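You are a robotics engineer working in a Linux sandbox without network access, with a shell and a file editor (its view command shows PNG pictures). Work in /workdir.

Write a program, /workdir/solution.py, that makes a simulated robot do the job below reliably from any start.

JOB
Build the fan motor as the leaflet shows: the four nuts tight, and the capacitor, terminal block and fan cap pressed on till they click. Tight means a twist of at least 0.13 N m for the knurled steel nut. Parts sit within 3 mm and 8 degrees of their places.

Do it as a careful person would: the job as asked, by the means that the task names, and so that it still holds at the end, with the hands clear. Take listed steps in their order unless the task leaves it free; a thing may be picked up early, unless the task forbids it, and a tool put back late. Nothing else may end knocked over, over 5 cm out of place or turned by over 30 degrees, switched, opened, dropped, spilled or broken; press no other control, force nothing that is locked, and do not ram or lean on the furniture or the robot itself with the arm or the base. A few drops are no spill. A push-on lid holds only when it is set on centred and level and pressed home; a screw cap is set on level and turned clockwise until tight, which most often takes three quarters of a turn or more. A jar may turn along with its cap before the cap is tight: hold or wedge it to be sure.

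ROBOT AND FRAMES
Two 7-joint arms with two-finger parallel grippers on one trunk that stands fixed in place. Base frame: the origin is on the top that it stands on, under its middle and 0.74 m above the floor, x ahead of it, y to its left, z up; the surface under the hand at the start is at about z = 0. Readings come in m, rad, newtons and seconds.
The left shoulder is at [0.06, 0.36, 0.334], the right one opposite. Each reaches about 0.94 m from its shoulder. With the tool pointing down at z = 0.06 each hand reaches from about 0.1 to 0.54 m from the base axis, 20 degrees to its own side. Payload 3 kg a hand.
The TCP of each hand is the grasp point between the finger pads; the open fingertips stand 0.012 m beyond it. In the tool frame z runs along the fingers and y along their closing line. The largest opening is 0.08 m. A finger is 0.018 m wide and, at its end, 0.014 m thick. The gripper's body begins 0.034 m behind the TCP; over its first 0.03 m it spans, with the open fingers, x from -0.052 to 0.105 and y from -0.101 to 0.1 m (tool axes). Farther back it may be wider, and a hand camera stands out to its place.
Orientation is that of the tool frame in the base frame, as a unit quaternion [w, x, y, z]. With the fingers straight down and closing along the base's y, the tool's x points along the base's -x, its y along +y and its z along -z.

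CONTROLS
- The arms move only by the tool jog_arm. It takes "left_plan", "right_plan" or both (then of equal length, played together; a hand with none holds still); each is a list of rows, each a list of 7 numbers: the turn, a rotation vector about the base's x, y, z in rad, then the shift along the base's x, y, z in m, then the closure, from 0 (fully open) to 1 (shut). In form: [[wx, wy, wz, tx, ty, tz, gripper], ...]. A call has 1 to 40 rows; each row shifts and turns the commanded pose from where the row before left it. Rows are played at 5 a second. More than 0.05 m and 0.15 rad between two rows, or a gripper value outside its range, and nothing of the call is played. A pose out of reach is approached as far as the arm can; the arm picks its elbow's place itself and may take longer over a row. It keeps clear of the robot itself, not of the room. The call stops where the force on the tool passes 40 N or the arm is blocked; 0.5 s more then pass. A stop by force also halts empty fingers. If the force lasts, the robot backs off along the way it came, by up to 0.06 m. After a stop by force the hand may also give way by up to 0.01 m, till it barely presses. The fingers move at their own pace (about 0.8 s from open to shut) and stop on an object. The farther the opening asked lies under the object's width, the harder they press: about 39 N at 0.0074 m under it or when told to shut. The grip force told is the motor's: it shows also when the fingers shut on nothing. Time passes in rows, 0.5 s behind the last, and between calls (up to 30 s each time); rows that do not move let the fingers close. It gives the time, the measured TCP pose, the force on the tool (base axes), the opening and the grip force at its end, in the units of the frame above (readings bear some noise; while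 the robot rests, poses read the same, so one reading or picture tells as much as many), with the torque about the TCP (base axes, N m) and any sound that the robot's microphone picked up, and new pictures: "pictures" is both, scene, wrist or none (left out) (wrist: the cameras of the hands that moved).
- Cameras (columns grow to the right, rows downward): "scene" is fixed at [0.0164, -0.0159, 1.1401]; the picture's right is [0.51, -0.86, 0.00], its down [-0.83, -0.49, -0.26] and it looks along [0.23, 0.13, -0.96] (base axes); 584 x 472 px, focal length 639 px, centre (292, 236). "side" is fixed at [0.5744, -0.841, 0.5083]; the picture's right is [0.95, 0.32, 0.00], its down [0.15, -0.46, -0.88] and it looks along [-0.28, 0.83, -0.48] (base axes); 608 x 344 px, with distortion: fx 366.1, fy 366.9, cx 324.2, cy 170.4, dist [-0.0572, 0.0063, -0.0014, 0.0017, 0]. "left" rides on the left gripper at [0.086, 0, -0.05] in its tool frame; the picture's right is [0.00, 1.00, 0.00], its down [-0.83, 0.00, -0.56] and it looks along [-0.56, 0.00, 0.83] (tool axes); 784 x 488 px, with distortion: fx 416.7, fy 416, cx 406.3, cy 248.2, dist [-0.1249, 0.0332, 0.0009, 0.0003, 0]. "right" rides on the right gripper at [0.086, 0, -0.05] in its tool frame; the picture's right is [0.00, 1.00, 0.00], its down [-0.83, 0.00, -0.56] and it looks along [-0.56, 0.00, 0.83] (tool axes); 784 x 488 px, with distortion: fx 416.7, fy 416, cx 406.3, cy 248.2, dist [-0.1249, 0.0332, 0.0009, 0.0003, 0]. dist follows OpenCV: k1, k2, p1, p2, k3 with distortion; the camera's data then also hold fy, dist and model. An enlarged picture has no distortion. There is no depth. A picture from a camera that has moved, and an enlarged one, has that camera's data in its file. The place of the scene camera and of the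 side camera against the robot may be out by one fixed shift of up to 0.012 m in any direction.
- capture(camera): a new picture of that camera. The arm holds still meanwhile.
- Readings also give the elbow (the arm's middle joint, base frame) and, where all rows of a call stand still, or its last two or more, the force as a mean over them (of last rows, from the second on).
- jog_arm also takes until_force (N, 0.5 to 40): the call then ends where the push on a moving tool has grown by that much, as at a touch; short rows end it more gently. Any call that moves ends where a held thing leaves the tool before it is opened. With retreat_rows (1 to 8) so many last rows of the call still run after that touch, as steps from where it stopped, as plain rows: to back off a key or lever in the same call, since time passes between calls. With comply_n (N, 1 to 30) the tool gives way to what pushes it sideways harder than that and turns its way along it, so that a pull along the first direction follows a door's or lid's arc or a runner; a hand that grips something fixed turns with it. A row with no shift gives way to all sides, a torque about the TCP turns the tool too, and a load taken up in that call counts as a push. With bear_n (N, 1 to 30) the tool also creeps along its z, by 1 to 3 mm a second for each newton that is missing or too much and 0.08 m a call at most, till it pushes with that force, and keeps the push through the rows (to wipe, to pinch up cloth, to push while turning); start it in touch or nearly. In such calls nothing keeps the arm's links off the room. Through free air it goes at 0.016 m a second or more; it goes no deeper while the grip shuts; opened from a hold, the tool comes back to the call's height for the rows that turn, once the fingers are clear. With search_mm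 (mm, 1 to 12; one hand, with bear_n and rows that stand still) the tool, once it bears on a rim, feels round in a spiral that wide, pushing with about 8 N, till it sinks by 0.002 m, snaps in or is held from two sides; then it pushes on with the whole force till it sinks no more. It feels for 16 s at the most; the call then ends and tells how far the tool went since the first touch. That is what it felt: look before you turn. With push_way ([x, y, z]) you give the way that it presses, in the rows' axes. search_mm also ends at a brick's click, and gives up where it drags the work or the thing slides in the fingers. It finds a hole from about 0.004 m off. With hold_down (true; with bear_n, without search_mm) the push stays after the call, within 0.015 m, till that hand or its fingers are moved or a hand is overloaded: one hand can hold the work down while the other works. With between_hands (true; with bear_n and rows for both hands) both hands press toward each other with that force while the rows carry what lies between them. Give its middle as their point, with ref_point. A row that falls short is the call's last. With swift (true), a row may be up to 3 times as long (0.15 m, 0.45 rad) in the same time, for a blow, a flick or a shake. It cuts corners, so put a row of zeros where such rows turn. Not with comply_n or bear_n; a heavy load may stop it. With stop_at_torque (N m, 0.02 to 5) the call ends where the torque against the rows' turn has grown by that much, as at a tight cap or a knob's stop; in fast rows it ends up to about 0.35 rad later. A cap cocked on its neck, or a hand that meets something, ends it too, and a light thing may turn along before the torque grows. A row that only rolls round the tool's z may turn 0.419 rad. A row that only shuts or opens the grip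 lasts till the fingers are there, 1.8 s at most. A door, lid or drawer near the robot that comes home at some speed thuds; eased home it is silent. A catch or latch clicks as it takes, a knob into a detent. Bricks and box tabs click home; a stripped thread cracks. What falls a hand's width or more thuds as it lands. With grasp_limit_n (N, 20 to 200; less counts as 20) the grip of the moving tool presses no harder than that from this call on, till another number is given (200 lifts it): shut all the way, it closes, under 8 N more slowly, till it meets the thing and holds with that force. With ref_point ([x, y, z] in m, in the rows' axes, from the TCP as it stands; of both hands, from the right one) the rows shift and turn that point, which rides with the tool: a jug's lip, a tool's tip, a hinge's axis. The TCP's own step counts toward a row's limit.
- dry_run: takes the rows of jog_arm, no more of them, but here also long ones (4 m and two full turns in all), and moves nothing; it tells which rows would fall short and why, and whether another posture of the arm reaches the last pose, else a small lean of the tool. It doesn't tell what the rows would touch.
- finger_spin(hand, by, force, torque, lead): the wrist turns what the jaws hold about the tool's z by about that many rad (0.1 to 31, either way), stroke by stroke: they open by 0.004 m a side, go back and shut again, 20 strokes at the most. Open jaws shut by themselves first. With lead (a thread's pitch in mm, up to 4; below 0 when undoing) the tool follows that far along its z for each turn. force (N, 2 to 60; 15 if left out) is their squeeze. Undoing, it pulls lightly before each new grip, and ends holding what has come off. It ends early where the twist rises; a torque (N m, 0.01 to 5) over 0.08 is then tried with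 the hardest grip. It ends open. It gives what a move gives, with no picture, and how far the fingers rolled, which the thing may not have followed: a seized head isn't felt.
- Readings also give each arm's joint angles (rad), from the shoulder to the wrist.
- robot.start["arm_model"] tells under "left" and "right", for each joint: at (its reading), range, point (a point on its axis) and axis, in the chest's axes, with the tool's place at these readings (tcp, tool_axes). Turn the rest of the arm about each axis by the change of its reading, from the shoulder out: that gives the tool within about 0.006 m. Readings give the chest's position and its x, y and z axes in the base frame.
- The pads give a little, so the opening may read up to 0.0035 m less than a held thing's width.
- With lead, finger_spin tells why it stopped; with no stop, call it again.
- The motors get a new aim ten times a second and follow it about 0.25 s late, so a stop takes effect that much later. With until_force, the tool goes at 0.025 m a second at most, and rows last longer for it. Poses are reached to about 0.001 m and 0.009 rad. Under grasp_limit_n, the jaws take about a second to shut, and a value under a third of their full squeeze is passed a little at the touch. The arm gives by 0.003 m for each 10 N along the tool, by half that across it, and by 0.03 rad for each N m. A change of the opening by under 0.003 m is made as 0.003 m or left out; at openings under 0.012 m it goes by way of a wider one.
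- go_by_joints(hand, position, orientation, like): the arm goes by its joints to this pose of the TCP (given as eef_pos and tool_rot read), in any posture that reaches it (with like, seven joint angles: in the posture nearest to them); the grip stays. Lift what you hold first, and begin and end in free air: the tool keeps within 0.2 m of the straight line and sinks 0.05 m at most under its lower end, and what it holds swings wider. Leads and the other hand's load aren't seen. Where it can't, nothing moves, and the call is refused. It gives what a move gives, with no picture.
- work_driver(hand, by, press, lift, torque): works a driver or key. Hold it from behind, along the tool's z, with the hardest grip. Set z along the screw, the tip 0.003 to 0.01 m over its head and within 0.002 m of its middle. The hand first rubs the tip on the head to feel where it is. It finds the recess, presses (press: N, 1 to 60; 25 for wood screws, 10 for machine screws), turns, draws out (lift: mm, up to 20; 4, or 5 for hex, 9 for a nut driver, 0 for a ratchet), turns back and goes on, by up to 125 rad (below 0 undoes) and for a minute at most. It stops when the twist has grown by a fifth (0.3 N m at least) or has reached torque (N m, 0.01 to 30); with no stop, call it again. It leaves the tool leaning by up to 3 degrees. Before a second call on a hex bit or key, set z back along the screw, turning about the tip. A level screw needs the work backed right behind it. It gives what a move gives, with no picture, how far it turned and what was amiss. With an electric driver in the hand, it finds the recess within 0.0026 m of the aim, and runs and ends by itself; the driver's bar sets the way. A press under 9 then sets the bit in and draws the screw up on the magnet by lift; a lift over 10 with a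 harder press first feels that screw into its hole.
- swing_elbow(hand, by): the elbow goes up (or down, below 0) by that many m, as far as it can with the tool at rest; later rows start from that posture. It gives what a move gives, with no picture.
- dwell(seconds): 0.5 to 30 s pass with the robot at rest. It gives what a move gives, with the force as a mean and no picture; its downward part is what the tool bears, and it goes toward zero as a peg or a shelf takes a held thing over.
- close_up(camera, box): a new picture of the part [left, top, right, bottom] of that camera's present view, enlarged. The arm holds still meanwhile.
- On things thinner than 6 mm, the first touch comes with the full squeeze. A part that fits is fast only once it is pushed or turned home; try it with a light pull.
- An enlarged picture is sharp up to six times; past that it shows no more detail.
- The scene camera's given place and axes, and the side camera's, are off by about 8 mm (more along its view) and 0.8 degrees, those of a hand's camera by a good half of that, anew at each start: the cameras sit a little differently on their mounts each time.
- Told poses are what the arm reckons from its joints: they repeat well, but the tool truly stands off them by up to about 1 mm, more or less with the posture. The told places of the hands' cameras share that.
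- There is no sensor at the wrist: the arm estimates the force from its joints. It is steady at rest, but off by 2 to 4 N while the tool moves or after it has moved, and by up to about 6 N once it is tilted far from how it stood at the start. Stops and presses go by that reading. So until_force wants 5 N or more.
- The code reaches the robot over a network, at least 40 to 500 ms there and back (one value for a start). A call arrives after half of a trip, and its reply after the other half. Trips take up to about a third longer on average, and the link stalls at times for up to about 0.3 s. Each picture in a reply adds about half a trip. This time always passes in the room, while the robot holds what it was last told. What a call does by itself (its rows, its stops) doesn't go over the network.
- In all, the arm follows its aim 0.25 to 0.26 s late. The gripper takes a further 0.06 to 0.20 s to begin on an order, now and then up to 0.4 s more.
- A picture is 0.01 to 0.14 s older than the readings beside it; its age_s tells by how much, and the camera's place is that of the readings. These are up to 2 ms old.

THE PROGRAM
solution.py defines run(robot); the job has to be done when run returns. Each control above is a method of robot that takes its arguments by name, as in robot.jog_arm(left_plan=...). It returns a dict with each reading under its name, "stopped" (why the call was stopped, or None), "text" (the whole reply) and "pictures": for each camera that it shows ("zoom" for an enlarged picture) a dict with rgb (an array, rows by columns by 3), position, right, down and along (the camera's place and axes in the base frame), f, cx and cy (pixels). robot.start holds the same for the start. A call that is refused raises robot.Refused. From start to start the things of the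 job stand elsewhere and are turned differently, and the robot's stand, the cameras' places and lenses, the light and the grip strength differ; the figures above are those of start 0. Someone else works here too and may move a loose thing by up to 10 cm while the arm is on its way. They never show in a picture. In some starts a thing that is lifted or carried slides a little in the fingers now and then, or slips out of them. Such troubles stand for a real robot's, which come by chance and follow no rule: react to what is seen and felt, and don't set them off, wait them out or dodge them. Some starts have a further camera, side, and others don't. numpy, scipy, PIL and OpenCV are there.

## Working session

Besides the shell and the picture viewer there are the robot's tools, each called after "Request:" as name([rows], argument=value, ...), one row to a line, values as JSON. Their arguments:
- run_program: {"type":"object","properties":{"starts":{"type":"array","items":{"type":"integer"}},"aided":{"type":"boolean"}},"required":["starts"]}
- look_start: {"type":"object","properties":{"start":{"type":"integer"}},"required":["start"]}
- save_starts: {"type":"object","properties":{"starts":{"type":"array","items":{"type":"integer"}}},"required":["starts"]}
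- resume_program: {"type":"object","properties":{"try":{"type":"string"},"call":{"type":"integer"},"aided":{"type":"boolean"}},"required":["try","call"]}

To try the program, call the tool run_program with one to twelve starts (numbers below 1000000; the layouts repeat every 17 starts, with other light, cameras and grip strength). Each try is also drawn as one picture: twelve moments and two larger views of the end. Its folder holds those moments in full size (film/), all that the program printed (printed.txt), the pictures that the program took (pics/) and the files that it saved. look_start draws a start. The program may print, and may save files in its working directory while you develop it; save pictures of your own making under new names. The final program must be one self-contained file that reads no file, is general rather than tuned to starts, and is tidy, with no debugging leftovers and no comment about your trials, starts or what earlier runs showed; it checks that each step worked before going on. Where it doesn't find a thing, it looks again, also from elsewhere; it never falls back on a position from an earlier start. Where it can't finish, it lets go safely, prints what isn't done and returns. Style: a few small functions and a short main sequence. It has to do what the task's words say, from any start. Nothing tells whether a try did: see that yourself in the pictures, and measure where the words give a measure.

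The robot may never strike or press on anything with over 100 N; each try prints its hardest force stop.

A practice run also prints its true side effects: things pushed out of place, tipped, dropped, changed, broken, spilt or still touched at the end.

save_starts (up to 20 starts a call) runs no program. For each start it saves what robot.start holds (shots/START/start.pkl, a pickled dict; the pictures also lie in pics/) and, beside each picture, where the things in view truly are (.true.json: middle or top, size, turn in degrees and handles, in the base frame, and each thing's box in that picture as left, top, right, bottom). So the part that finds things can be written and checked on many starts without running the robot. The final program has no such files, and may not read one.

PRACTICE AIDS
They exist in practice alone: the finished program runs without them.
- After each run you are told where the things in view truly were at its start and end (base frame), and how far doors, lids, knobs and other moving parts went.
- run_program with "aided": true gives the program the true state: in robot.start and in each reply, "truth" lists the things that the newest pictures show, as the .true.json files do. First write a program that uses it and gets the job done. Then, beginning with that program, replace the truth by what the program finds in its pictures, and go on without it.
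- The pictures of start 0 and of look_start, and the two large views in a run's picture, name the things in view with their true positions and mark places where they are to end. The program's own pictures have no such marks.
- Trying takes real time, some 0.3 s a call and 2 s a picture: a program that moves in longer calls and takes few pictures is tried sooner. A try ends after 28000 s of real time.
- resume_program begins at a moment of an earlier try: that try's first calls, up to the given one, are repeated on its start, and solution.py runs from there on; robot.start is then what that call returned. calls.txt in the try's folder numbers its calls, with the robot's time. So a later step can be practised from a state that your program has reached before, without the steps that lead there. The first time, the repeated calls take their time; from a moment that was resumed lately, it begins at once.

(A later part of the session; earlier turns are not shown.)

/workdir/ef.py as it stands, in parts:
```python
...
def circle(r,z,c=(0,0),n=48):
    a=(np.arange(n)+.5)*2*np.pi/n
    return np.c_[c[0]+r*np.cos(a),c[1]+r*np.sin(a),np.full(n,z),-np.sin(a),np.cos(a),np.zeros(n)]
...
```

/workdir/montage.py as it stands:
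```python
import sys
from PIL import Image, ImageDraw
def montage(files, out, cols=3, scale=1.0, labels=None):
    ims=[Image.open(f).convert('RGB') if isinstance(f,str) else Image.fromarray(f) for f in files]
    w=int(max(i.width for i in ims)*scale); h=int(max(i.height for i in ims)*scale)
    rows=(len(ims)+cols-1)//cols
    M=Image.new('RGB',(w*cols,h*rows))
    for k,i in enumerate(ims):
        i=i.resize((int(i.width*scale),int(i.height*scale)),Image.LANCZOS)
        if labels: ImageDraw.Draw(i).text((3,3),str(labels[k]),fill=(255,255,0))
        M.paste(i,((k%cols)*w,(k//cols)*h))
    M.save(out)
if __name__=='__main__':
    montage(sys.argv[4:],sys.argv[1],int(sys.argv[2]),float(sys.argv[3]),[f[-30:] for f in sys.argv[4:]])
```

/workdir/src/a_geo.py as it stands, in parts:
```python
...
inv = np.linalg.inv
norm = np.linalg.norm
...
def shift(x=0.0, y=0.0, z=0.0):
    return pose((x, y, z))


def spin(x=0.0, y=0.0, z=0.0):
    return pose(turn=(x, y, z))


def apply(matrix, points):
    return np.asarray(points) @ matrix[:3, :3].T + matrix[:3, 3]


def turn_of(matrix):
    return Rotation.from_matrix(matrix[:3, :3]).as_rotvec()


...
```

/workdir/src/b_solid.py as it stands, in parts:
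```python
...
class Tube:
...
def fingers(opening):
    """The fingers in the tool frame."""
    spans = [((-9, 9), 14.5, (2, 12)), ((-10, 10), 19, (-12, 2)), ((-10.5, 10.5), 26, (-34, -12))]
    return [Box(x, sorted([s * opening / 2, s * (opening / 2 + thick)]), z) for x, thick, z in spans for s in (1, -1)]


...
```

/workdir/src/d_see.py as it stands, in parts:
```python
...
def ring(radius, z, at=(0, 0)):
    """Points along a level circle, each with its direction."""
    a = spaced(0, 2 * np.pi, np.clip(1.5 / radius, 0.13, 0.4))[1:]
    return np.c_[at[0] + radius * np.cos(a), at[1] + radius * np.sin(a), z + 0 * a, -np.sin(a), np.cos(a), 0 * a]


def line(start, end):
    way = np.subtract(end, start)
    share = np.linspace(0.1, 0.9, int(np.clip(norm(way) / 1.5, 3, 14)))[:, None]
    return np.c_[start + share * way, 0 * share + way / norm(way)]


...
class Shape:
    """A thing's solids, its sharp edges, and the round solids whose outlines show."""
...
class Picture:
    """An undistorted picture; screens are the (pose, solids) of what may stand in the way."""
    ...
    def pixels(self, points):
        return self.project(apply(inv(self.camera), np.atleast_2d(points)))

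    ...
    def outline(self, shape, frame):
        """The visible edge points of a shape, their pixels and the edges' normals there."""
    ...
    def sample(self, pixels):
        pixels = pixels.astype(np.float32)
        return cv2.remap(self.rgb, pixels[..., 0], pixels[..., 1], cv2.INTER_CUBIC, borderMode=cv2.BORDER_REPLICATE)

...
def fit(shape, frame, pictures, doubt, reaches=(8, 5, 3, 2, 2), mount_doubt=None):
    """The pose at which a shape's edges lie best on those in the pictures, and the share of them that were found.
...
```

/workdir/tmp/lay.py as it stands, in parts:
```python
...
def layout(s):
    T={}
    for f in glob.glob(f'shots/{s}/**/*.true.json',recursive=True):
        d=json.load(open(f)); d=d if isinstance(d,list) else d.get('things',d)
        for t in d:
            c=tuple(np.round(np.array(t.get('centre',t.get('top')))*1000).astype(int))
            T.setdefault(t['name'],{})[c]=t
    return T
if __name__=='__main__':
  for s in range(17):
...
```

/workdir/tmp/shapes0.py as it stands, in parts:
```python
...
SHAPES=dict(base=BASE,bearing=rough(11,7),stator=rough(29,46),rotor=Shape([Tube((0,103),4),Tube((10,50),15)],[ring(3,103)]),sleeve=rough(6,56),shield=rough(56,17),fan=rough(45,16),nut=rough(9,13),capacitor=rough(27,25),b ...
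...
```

Request:
run_program(starts=[2], aided=true)

```text
start 2: the program ran to its end; ended at 305 s after 178 calls; force stops 0; side effects: none; picture: runs/009_start2/film.png
truly, at the start (base frame, m): motor base middle [0.36, 0.09, 0.041], turned -98.0 degrees; ball bearing middle [0.35, 0.385, 0.017], turned -90.0 degrees; ball bearing middle [0.35, 0.305, 0.017], turned -90.0 degrees; small wound stator middle [0.394, 0.563, 0.023], turned 147.0 degrees; rotor middle [0.547, 0.369, 0.052], turned -83.0 degrees; distance sleeve middle [0.27, 0.435, 0.034], turned -90.0 degrees; distance sleeve middle [0.27, 0.375, 0.034], turned -90.0 degrees; distance sleeve middle [0.27, 0.315, 0.034], turned -90.0 degrees; distance sleeve middle [0.27, 0.255, 0.034], turned -90.0 degrees; end shield middle [0.421, -0.118, 0.015], turned 78.0 degrees; white fan middle [0.423, -0.291, 0.014], turned 134.0 degrees; knurled steel nut middle [0.227, 0.135, 0.007], turned 74.0 degrees; knurled steel nut middle [0.307, -0.274, 0.013], turned 29.0 degrees; knurled steel nut middle [0.17, -0.18, 0.007], turned -167.0 degrees; knurled steel nut middle [0.265, -0.26, 0.013], turned -90.0 degrees; capacitor middle [0.214, -0.16, 0.012], turned -174.0 degrees
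truly, at the end (base frame, m): motor base middle [0.36, 0.09, 0.041], turned -98.0 degrees; ball bearing middle [0.35, 0.385, 0.017], turned -90.0 degrees; ball bearing middle [0.35, 0.305, 0.017], turned -90.0 degrees; small wound stator middle [0.394, 0.563, 0.023], turned 147.0 degrees; rotor middle [0.547, 0.369, 0.052], turned -83.0 degrees; distance sleeve middle [0.27, 0.435, 0.034], turned -90.0 degrees; distance sleeve middle [0.27, 0.375, 0.034], turned -90.0 degrees; distance sleeve middle [0.27, 0.315, 0.034], turned -90.0 degrees; distance sleeve middle [0.27, 0.255, 0.034], turned -90.0 degrees; end shield middle [0.421, -0.118, 0.015], turned 78.0 degrees; white fan middle [0.423, -0.291, 0.014], turned 134.0 degrees; knurled steel nut middle [0.227, 0.135, 0.007], turned 74.0 degrees; knurled steel nut middle [0.307, -0.274, 0.013], turned 29.0 degrees; knurled steel nut middle [0.17, -0.18, 0.007], turned -167.0 degrees; knurled steel nut middle [0.265, -0.26, 0.013], turned -90.0 degrees; capacitor middle [0.214, -0.16, 0.012], turned -174.0 degrees
6 -0.4  1.3] 13.7 1.6 sim 11.2
   > POSTURE [ 0.326 -0.02  -0.198  2.673 -1.755  0.028 -0.171] [ 0.206 -0.019 -0.077  2.67  -1.77   0.026 -0.15 ]
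nut right [ 0.5 -0.1 -0.2  2.8  0.   0.7 -3. ] 9.9 1.5 sim 9.6
   > POSTURE [ 0.688  0.005 -0.083  2.735  0.007  0.825 -1.523] [ 0.555  0.007  0.051  2.733  0.007  0.827 -1.524]
capacitor right [ 0.9  0.1  0.   2.6 -0.   1.   0. ] 5.9 1.3 sim 5.9
   > POSTURE [ 1.396  0.057 -0.036  2.766  1.633  0.063 -0.545] [ 1.147  0.061  0.216  2.765  1.63   0.045 -0.546]
   > POSTURE [ 1.643  0.027 -0.061  2.829  2.452 -0.395 -0.82 ] [ 1.237  0.03   0.351  2.831  2.429 -0.401 -0.794]
capacitor right [ 1.2  0.   0.4  2.8  2.4 -0.4 -0.8] 7.4 1.3 sim 5.9
   > POSTURE [ 0.954  0.045 -0.013  2.791 -0.611 -0.364  0.438] [ 0.75   0.045  0.204  2.8   -0.546 -0.368  0.386]
capacitor right [ 0.7  0.1 -0.2  2.8 -2.6 -0.3  1.3] 11.8 1.4 sim 11.2
   > POSTURE [ 0.813 -0.005 -0.184  2.794 -1.748 -0.008 -0.183] [ 0.691 -0.002 -0.061  2.786 -1.792 -0.01  -0.138]
   > POSTURE [ 0.882 -0.066 -0.129  2.825 -0.86   0.327 -1.622] [ 0.78  -0.068 -0.026  2.827 -0.852  0.319 -1.627]
capacitor right [ 1.  -0.1 -0.1  2.9  0.   0.7 -3.1] 8.9 1.3 sim 8.3
block right [ 0.7  0.1 -0.   2.6  0.   1.  -0. ] 6.8 1.3 sim 5.9
   > POSTURE [ 1.067  0.064  0.018  2.75   1.637  0.062 -0.561] [ 0.915  0.066  0.169  2.749  1.639  0.054 -0.565]
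   > POSTURE [ 1.264  0.032  0.038  2.813  2.454 -0.401 -0.84 ] [ 0.986  0.031  0.319  2.817  2.438 -0.407 -0.822]
block right [ 1.   0.   0.3  2.8  2.4 -0.4 -0.8] 7.0 1.5 sim 6.0
   > POSTURE [ 0.7    0.049 -0.024  2.775 -0.612 -0.371  0.439] [ 0.51   0.049  0.176  2.782 -0.565 -0.372  0.4  ]
block right [ 0.6  0.1 -0.3  2.7 -2.6 -0.4  1.3] 15.3 1.3 sim 11.2
block right [ 0.7 -0.1 -0.1  2.8  0.   0.7 -3.1] 9.1 1.9 sim 8.3
   > POSTURE [ 0.957  0.032 -0.062  2.703  0.11   0.825 -1.467] [ 0.782  0.031  0.112  2.704  0.099  0.827 -1.457]
cap right [ 1.2  0.2 -0.   2.6  0.2  1.   0.1] 8.1 1.5 sim 6.1
cap right [ 1.1 -0.1  0.8  2.9  2.7 -0.3 -1.6] 11.5 1.8 sim 8.4
   > POSTURE [ 0.99   0.02  -0.104  2.627 -1.762  0.029  0.84 ] [ 0.777  0.021  0.108  2.627 -1.759  0.028  0.836]
cap right [ 1.1  0.1 -0.2  2.7 -2.6 -0.4  1.3] 14.4 1.4 sim 12.4
   > POSTURE [ 1.354  0.018 -0.198  2.732 -0.858  0.325 -1.602] [ 1.241  0.016 -0.086  2.733 -0.874  0.325 -1.59 ]
   > POSTURE [ 1.476 -0.037 -0.212  2.762  0.031  0.664 -3.06 ] [ 1.293 -0.035 -0.026  2.761  0.044  0.667 -3.068]
cap right [ 1.3 -0.  -0.   2.8  0.   0.7 -3.1] 10.7 1.4 sim 8.4
```

```bash
cd /workdir; cat > tmp/off.py <<'E'
import sys,pickle,types,numpy as np,cv2
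sys.path.insert(0,'/workdir'); sys.path.insert(0,'/workdir/tmp')
from montage import montage
np.set_printoptions(precision=2,suppress=True,linewidth=170)
def load(files):
    S=types.ModuleType('S'); exec(compile(''.join(open('/workdir/'+f).read() for f in files),'S','exec'),S.__dict__); return S
def pictures(S,log):
    arms={h:types.SimpleNamespace(side=h,mount_error=np.eye(4)) for h in ('left','right')}; out=[]
    for l in log:
        p=S.Picture(l['data'],arms[l['side']],[(l['tool'],S.fingers(l['gap']))]); p.log=l; p.raw=l['data']['rgb']; p.tag=l['tag']; out.append(p)
    return arms,out
def draw(p,pix,s=1,col=(255,255,0),im=None):
    if im is None: im=cv2.resize(p.raw,None,fx=s,fy=s,interpolation=cv2.INTER_CUBIC) if s!=1 else p.raw.copy()
    for u in (pix+0.5)*s-0.5:
        if abs(u).max()<5000: cv2.circle(im,tuple((u*16).astype(int)),14,col,-1,cv2.LINE_AA,4)
    return im
def vec(S,M): return np.r_[M[:3,3],S.turn_of(M)*1000]
E
cat > tmp/m1.py <<'E'
from off import *
S=load(['src/a_geo.py','src/b_solid.py','src/c_arm.py','src/d_see.py','tmp/shapes0.py'])
arms,P=pictures(S,pickle.load(open('/workdir/runs/009_start2/log.pkl','rb')))
import time
ims=[]
for h in arms:
    B=[p for p in P if p.tag=='base' and p.arm.side==h]; F=B[0].log['frame']; t=time.time()
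    F,sc=S.fit(S.BASE,F,B,(3,3,1,.003,.003,.02),(24,16,12,8,5,3,2,2),(4,4,6,.012,.012,.012))
    print(h,vec(S,F),sc,vec(S,arms[h].mount_error),time.time()-t)
    for p in B:
        G,sc=S.fit(S.BASE,F,[p],(2,2,2,.01,.01,.01),(3,2,2)); print('   ',vec(S,S.inv(F)@G),sc)
        ims.append(draw(p,p.outline(S.BASE,F)[1]))
montage(ims,'/workdir/tmp/a.png',4,0.5)
pickle.dump({h:a.mount_error for h,a in arms.items()},open('/workdir/tmp/mount9.pkl','wb'))
E
python3 tmp/m1.py
```

```text
left [  360.446    89.36     -0.891     1.133    -0.256 -1710.488] 0.8796352744102478 [ 1.421  0.765  7.841  5.333 -2.323 -1.602] 0.2810022830963135
    [-0.054 -0.141 -0.003  1.666  0.708  1.402] 0.8821741938591003
    [ 0.101  0.017 -0.092  1.238  0.444 -0.113] 0.8688511848449707
    [-0.221  0.086  0.661 -0.637  2.712  0.057] 0.9067662358283997
    [-0.157  0.126  0.079  2.273  1.911 -0.1  ] 0.9248586297035217
    [-0.072 -0.029 -0.009  1.703 -1.069  0.03 ] 0.9058037996292114
right [  360.222    88.98     -0.308    -2.028    -1.242 -1723.44 ] 0.8613988161087036 [-1.08   1.116  4.957 -1.472 -1.867  5.775] 0.3096442222595215
    [ 0.051  0.172 -0.096  1.695  3.828  0.885] 0.8601013422012329
    [-0.226 -0.103  0.085  2.463 -1.258  1.31 ] 0.8431342840194702
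    [ 0.163 -0.035 -0.162 -1.406 -4.183  0.606] 0.8919755220413208
    [-0.042  0.12  -0.097  1.397  0.148 -1.27 ] 0.90259850025177
    [-0.111  0.078  0.331  1.218  0.008  0.419] 0.8840858936309814
```

View /workdir/tmp/a.png

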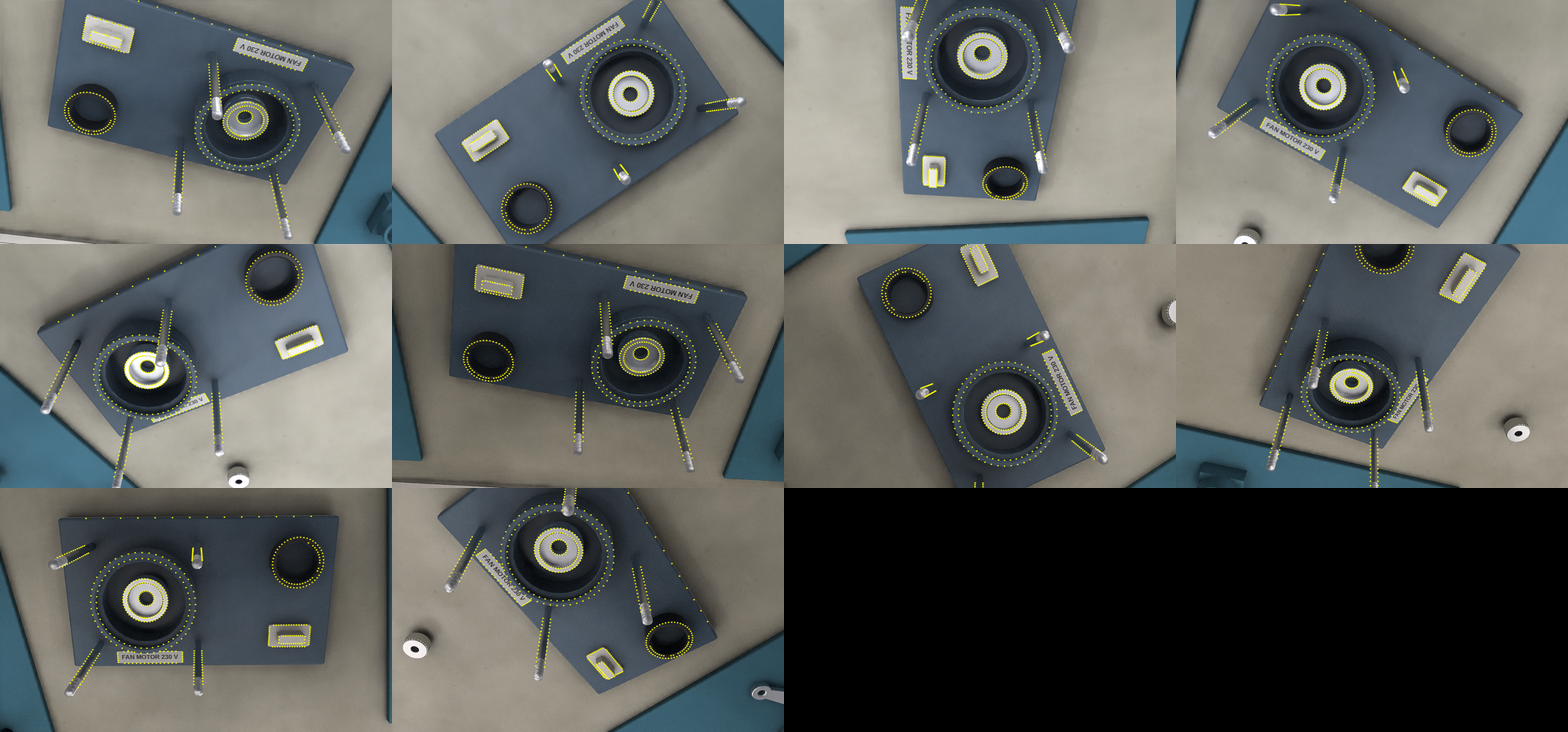

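```bash
cd /workdir; cat > tmp/m2.py <<'E'
from off import *
L=pickle.load(open('/workdir/runs/009_start2/log.pkl','rb'))
for n,tags in (('a',('bearing','stator','rotor','sleeve','nut')),('b',('shield','fan','capacitor','block','cap'))):
    montage([l['data']['rgb'] for t in tags for l in L if l['tag']==t],f'/workdir/tmp/{n}.png',4,0.55)
E
python3 tmp/m2.py
```

```text
(no output)
```

View /workdir/tmp/a.png

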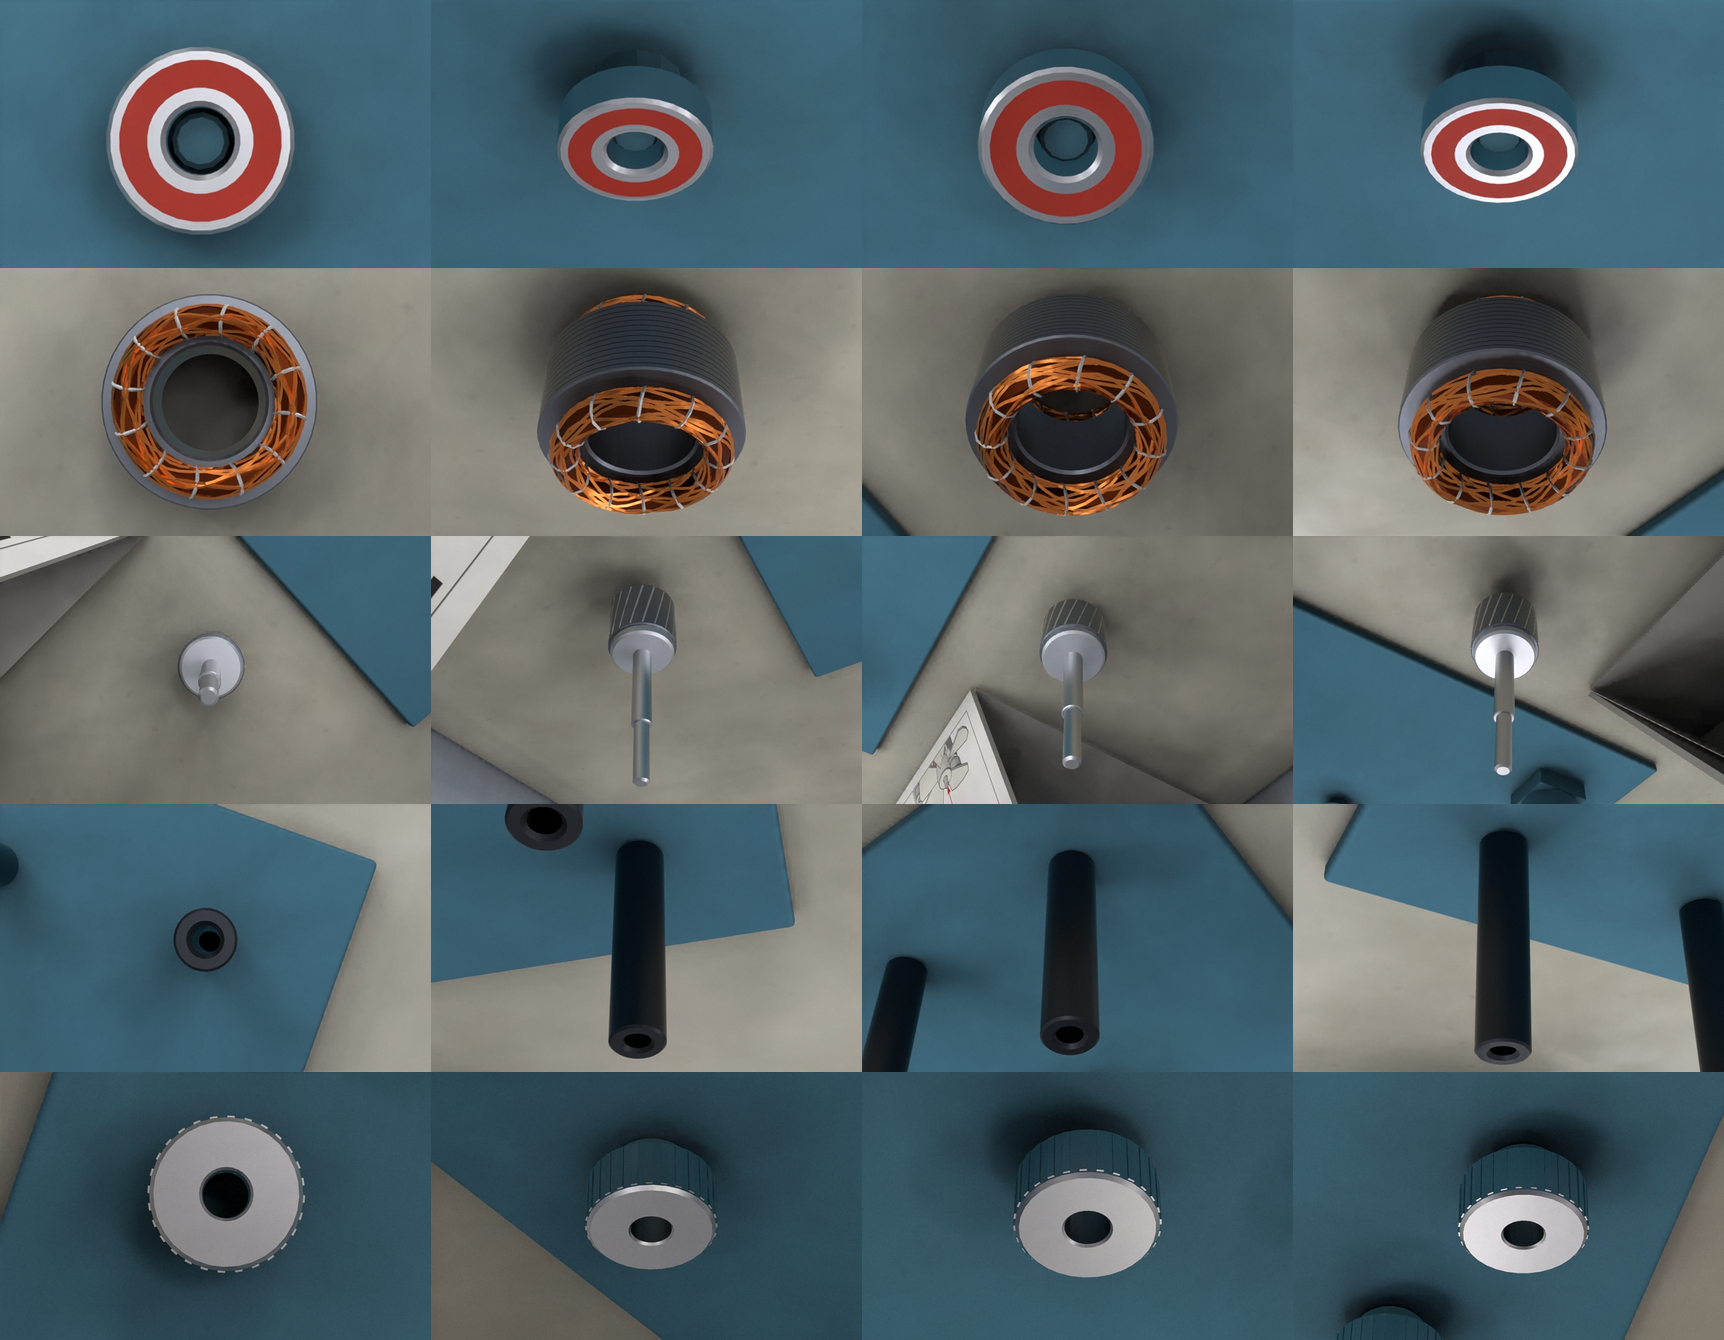

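View /workdir/tmp/b.png

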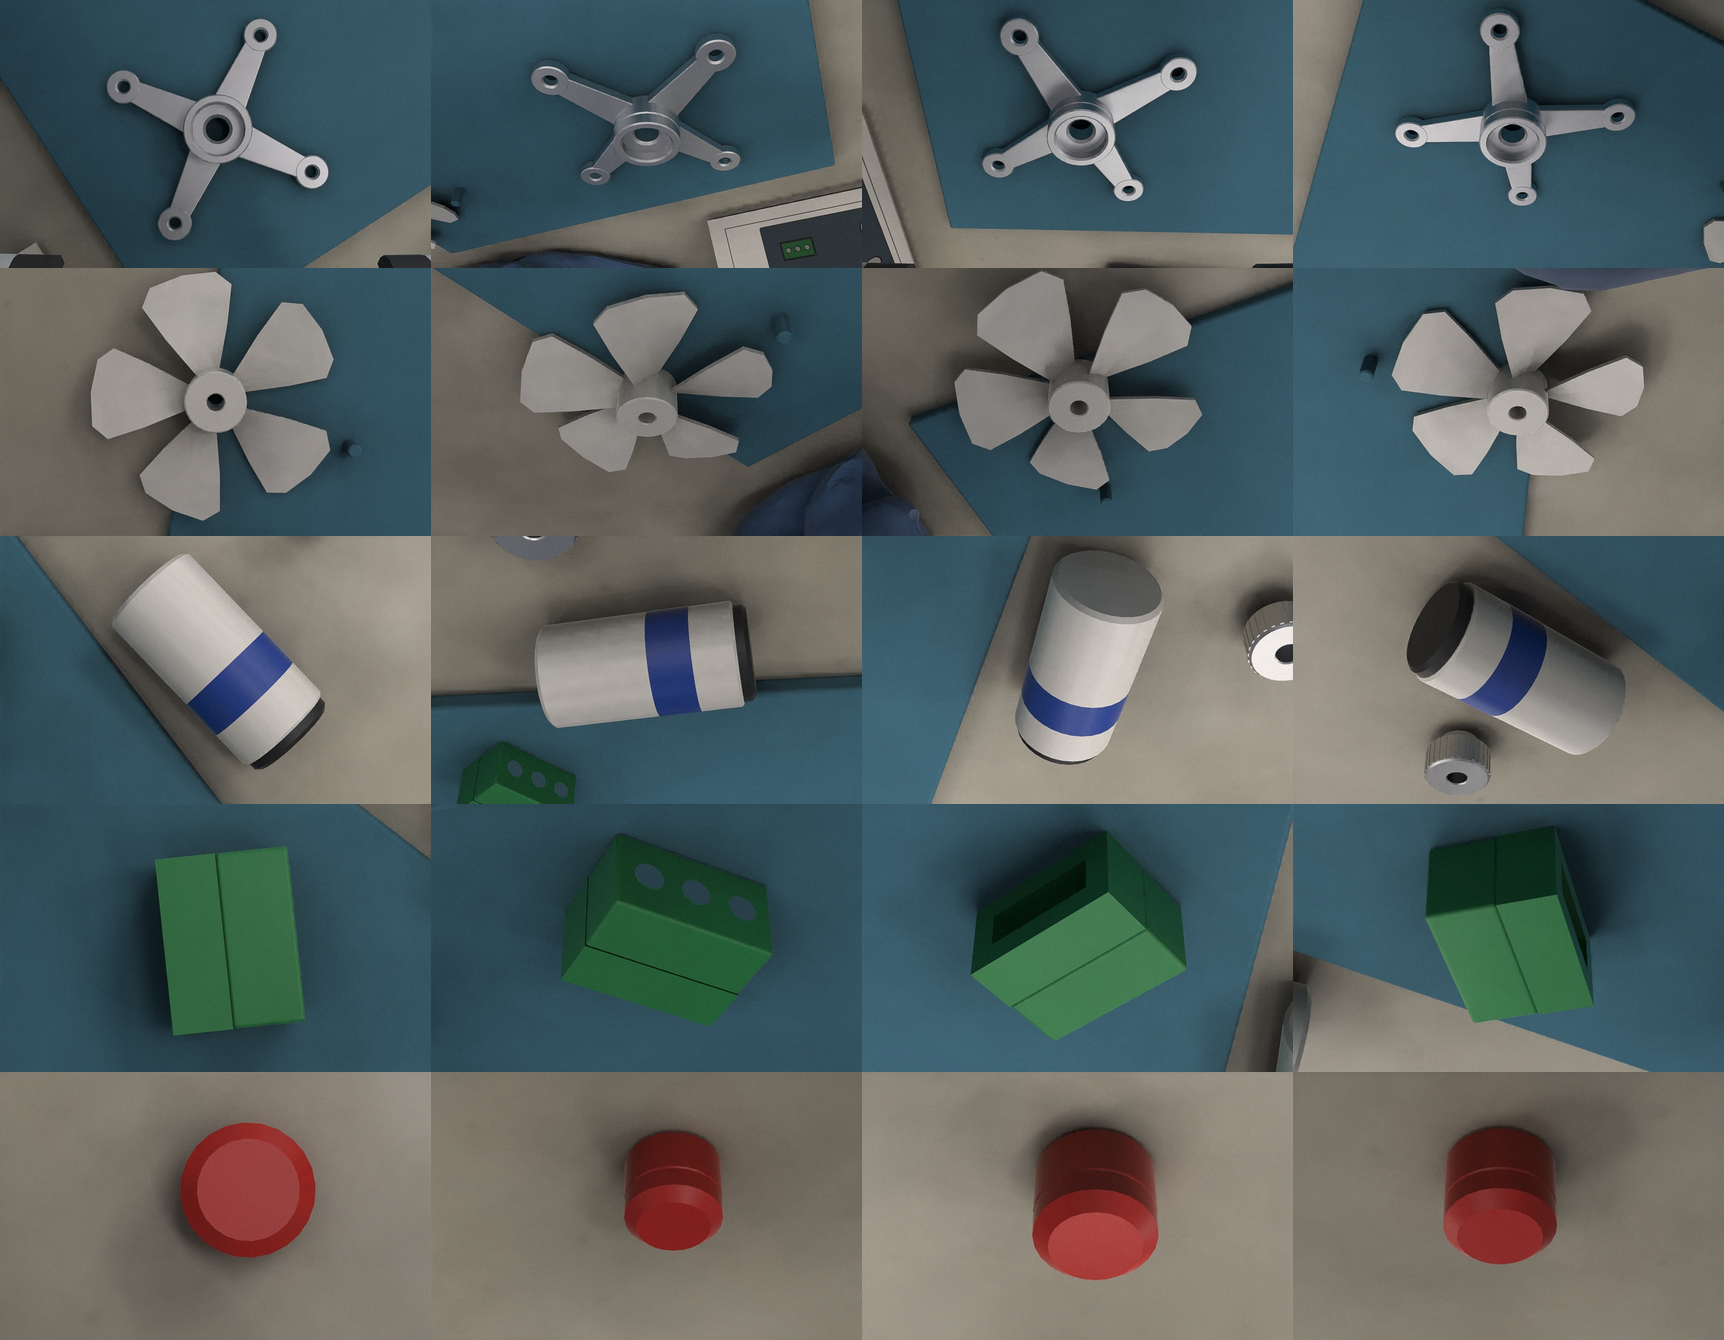

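```bash
cd /workdir; cat > tmp/m3.py <<'E'
from off import *
from scipy.optimize import minimize
S=load(['src/a_geo.py','src/b_solid.py','src/c_arm.py','src/d_see.py','tmp/shapes0.py'])
arms,P=pictures(S,pickle.load(open('/workdir/runs/009_start2/log.pkl','rb')))
for h,m in pickle.load(open('/workdir/tmp/mount9.pkl','rb')).items(): arms[h].mount_error=m
# side elevation: rectify each oblique view onto the vertical plane through the axis that faces the camera's right
def ringmap(V,F,R,Z):
    a=np.linspace(0,2*np.pi,48,endpoint=False); out=0
    r,z,a=np.meshgrid(R,Z,a); X=np.stack([r*np.cos(a),r*np.sin(a),z],-1).reshape(-1,3); T=np.stack([-np.sin(a),np.cos(a),0*a],-1).reshape(-1,3)
    maps=[]
    for p in V:
        u=p.pixels(S.apply(F,X)); t=p.pixels(S.apply(F,X+.1*T))-u; n=t[:,::-1]*[1,-1]/np.linalg.norm(t,axis=1,keepdims=True)
        sh=(-1,48*len(R),2)
        g=np.linalg.norm(p.sample((u+n*.7).reshape(sh))-p.sample((u-n*.7).reshape(sh)),axis=-1).reshape(len(Z),len(R),48)
        maps.append(np.sqrt(np.minimum(g,30)).mean(-1))
    return np.mean(maps,0)
G={'bearing':([(9.6,7),(6.2,7)],12),'stator':([(29,38),(16,38)],31),'rotor':([(13.5,43),(2.5,103)],17),'sleeve':([(6,56),(2.8,55)],8),'nut':([(8.5,13),(3,13)],10),'cap':([(6,15),(7.8,13)],10),'fan':([(10,16),(3,16)],12),'shield':([(15.5,17),(12,17),(6,10)],18)}
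ims=[];FR={}
for k,(rings,rm) in G.items():
    V=[p for p in P if p.tag==k]; F=V[0].log['frame'].copy(); H=S.SHAPES[k].height
    sh=S.Shape([S.Tube((0,1),.5)],[S.ring(*r) for r in rings])
    if k=='cap': F[:3,3]+=[0,0,0]
    # axis from the sharpness of the ring map
    def sharp(x):
        m=ringmap(V,S.shift(x[0],x[1],0)@F,np.arange(2,rm,rm/40),np.arange(rings[0][1]-2,rings[0][1]+2.1,.25)); return -(m**4).mean()
    g=[(x,y) for x in np.arange(-2,2.1,.5) for y in np.arange(-2,2.1,.5)]; x0=min(g,key=sharp)
    x=minimize(sharp,x0,method='Nelder-Mead',options=dict(xatol=.02,fatol=1,initial_simplex=np.array(x0)+[[0,0],[.3,0],[0,.3]])).x
    F=FR[k]=S.shift(*x,0)@F; st=max(.1,H/300); R=np.arange(1,rm,st); Z=np.arange(-1.5,H+2,st); m=ringmap(V,F,R,Z)
    pk=(m==cv2.dilate(m,np.ones((7,7))))
    c=sorted([(m[i,j],R[j],Z[i]) for i,j in zip(*np.nonzero(pk))],reverse=True)[:12]
    print(k,F[:3,3],' '.join('(%.2f,%.1f):%.1f'%(r,z,s) for s,r,z in c))
    im=cv2.applyColorMap((np.clip(m[::-1]/m.max(),0,1)*255).astype(np.uint8),cv2.COLORMAP_JET)[...,::-1]; s=min(600/im.shape[0],400/im.shape[1]); im=cv2.resize(im,None,fx=s,fy=s)
    o=np.zeros((600,400,3),np.uint8); o[:im.shape[0],:im.shape[1]]=im; ims.append(o)
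montage(ims,'/workdir/tmp/a.png',4,1,labels=list(G)); pickle.dump(FR,open('/workdir/tmp/FR.pkl','wb'))
E
time python3 tmp/m3.py
```

```text
bearing [350.628 384.023  13.5  ] (6.20,5.7):4.7 (9.40,5.7):4.6 (4.10,5.0):4.4 (10.50,5.6):4.2 (4.70,5.7):4.0 (10.90,5.1):3.9 (2.80,2.5):3.5 (4.40,4.0):3.2 (11.10,-0.8):3.0 (3.70,3.3):2.9 (4.30,7.4):2.9 (3.80,0.4):2.8
stator [394.634 562.424   0.   ] (17.25,38.1):4.4 (25.38,38.8):4.3 (17.87,42.5):4.3 (24.46,43.1):4.2 (15.87,35.5):4.2 (18.17,43.3):4.2 (22.62,44.7):4.2 (25.07,40.7):4.2 (25.07,39.9):4.1 (18.48,36.4):4.1 (16.95,41.1):4.1 (17.10,39.3):4.1
rotor [547.694 368.153   0.5  ] (13.36,40.4):4.5 (2.03,101.5):4.2 (14.73,37.3):3.8 (3.75,77.5):3.5 (3.75,41.4):3.5 (14.73,12.9):3.0 (1.00,17.0):2.9 (2.03,39.0):2.9 (4.09,45.5):2.8 (3.06,97.4):2.8 (1.69,22.2):2.8 (1.00,74.7):2.8
sleeve [270.739 434.324   6.   ] (6.04,54.3):4.0 (5.48,55.1):3.7 (3.61,55.1):3.4 (2.68,53.9):3.4 (3.61,53.2):3.1 (6.04,52.6):3.1 (3.61,56.2):2.9 (6.23,51.0):2.9 (6.23,49.5):2.9 (6.23,43.5):2.7 (6.23,44.6):2.7 (6.04,46.7):2.7
nut [ 306.75 -274.53    6.5 ] (2.90,12.1):4.5 (8.50,12.4):4.2 (9.00,11.8):4.1 (9.00,12.8):2.8 (8.90,3.6):2.8 (2.90,5.7):2.7 (3.30,6.1):2.7 (8.80,7.1):2.7 (8.80,6.3):2.7 (2.90,7.3):2.7 (9.40,4.4):2.6 (9.30,6.6):2.6
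cap [133.444 -86.938   0.   ] (8.00,11.5):3.5 (6.00,13.6):3.2 (8.20,8.2):2.7 (8.10,9.5):2.5 (8.10,9.0):2.5 (7.80,15.2):2.4 (8.30,0.4):2.3 (5.90,15.0):2.3 (5.90,15.4):2.3 (8.20,6.6):2.3 (8.30,5.4):2.2 (8.30,4.4):2.1
fan [ 423.352 -292.833    6.   ] (3.10,15.5):5.3 (10.90,15.4):4.3 (2.10,17.4):3.1 (1.10,17.7):2.8 (2.30,7.7):2.7 (1.40,12.4):2.6 (1.50,13.0):2.6 (2.40,8.9):2.5 (11.10,9.0):2.5 (11.20,9.9):2.5 (2.70,4.6):2.4 (11.20,3.9):2.4
shield [ 420.737 -119.022    6.5  ] (14.70,16.4):5.0 (5.40,9.1):4.9 (5.40,8.6):4.9 (6.50,10.5):4.6 (6.70,9.9):4.6 (11.80,16.5):4.6 (11.10,15.5):4.2 (14.90,10.7):4.1 (15.20,11.3):4.1 (5.40,0.3):4.0 (6.60,7.8):4.0 (5.20,12.2):3.8
real	0m30.592s
user	0m34.036s
sys	0m2.491s
```

View /workdir/tmp/a.png

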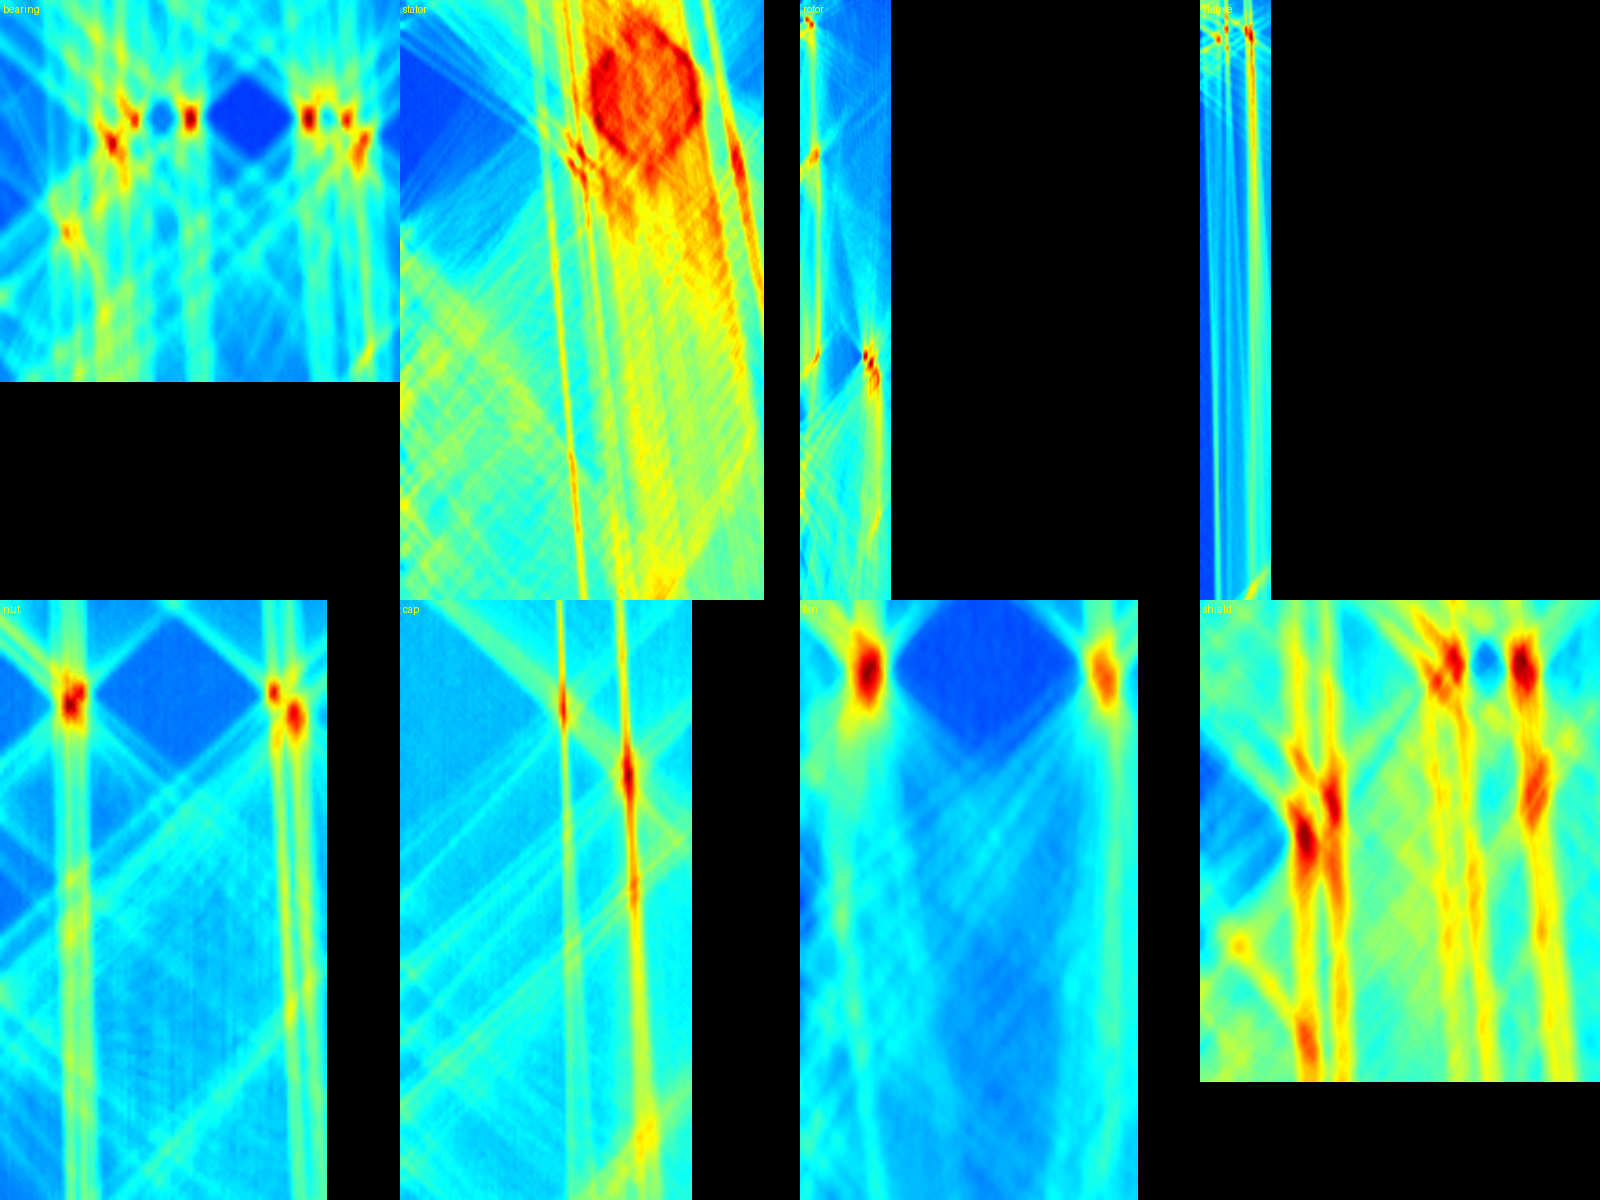

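```bash
cd /workdir; cat > tmp/m4.py <<'E'
from off import *
S=load(['src/a_geo.py','src/b_solid.py','src/c_arm.py','src/d_see.py','tmp/shapes0.py'])
arms,P=pictures(S,pickle.load(open('/workdir/runs/009_start2/log.pkl','rb')))
for h,m in pickle.load(open('/workdir/tmp/mount9.pkl','rb')).items(): arms[h].mount_error=m
FR=pickle.load(open('/workdir/tmp/FR.pkl','rb'))
def rect(p,F,z,x0,x1,y0,y1,s,step=5):
    x,y=np.meshgrid(np.arange(x0,x1,1/s),np.arange(y1,y0,-1/s)); u=p.pixels(S.apply(F,np.c_[x.ravel(),y.ravel(),0*x.ravel()+z])).reshape(*x.shape,2)
    im=np.clip(p.sample(u)*1.3,0,255).astype(np.uint8); g=im.copy()
    for v in range(int(np.ceil(x0/step))*step,x1,step): cv2.line(g,(int((v-x0)*s),0),(int((v-x0)*s),9999),(255,255,0),1); cv2.putText(im,str(v),(int((v-x0)*s)+2,12),0,.4,(255,255,0))
    for v in range(int(np.ceil(y0/step))*step,y1,step): cv2.line(g,(0,int((y1-v)*s)),(9999,int((y1-v)*s)),(255,255,0),1); cv2.putText(im,str(v),(2,int((y1-v)*s)-2),0,.4,(255,255,0))
    return cv2.addWeighted(im,.8,g,.2,0)
if __name__=='__main__':
  V=lambda k:[p for p in P if p.tag==k]
  F=FR['shield']@S.shift(z=-.7)@S.spin(z=np.pi/4-.013)
  ims=[rect(V('shield')[0],F,5,-18,60,-22,22,10),rect(V('shield')[1],F,5,-18,60,-22,22,10)]
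  F=FR['fan']@S.shift(z=-.4)
  ims+=[rect(V('fan')[0],F,7,-18,60,-22,22,10),rect(V('fan')[2],F,7,-18,60,-22,22,10)]
  F=V('capacitor')[0].log['frame']; print(F)
  ims+=[rect(V('capacitor')[0],S.shift(214,-160,0)@S.spin(z=np.radians(-174)),12.2,-39,39,-22,22,10)]
  ims+=[rect(V('block')[0],S.shift(265,-204,0),20.7,-39,39,-22,22,10)]
  montage(ims,'/workdir/tmp/a.png',2,1)
E
python3 tmp/m4.py; python3 -c "
import sys; sys.path.insert(0,'tmp'); import lay
seen=set()
for s in (2,15):
  for k,v in lay.layout(s).items():
    if k not in seen: seen.add(k); t=list(v.values())[0]; print(k,t['size'],t['yaw'],t['tilt'],t['foot_top_z'])"
```

```text
[[  -0.995    0.105    0.     214.   ]
 [  -0.105   -0.995    0.    -160.   ]
 [   0.       0.       1.      -0.5  ]
 [   0.       0.       0.       1.   ]]
motor base [0.18, 0.104, 0.082] -98.0 0 [0.0, 0.082]
ball bearing [0.022, 0.022, 0.007] -90.0 0 [0.013, 0.02]
small wound stator [0.058, 0.058, 0.046] 147.0 0 [0.0, 0.046]
rotor [0.029, 0.029, 0.103] -83.0 0 [0.0, 0.103]
distance sleeve [0.012, 0.012, 0.056] -90.0 0 [0.006, 0.062]
end shield [0.084, 0.084, 0.017] 78.0 0 [0.006, 0.023]
white fan [0.089, 0.092, 0.016] 134.0 0 [0.006, 0.022]
knurled steel nut [0.018, 0.018, 0.013] 74.0 0 [0.0, 0.013]
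capacitor [0.025, 0.025, 0.049] -174.0 90 [-0.005, 0.03]
green terminal block [0.027, 0.015, 0.02] 136.0 90 [0.0, 0.015]
red fan cap [0.016, 0.016, 0.014] 147.0 29 [-0.001, 0.021]
fan motor leaflet [0.42, 0.193, 0.265] -90.0 0 [0.0, 0.265]Traceback (most recent call last):
  File "<string>", line 6, in <module>
    if k not in seen: seen.add(k); t=list(v.values())[0]; print(k,t['size'],t['yaw'],t['tilt'],t['foot_top_z'])
                                                                  ~^^^^^^^^
KeyError: 'size'
```

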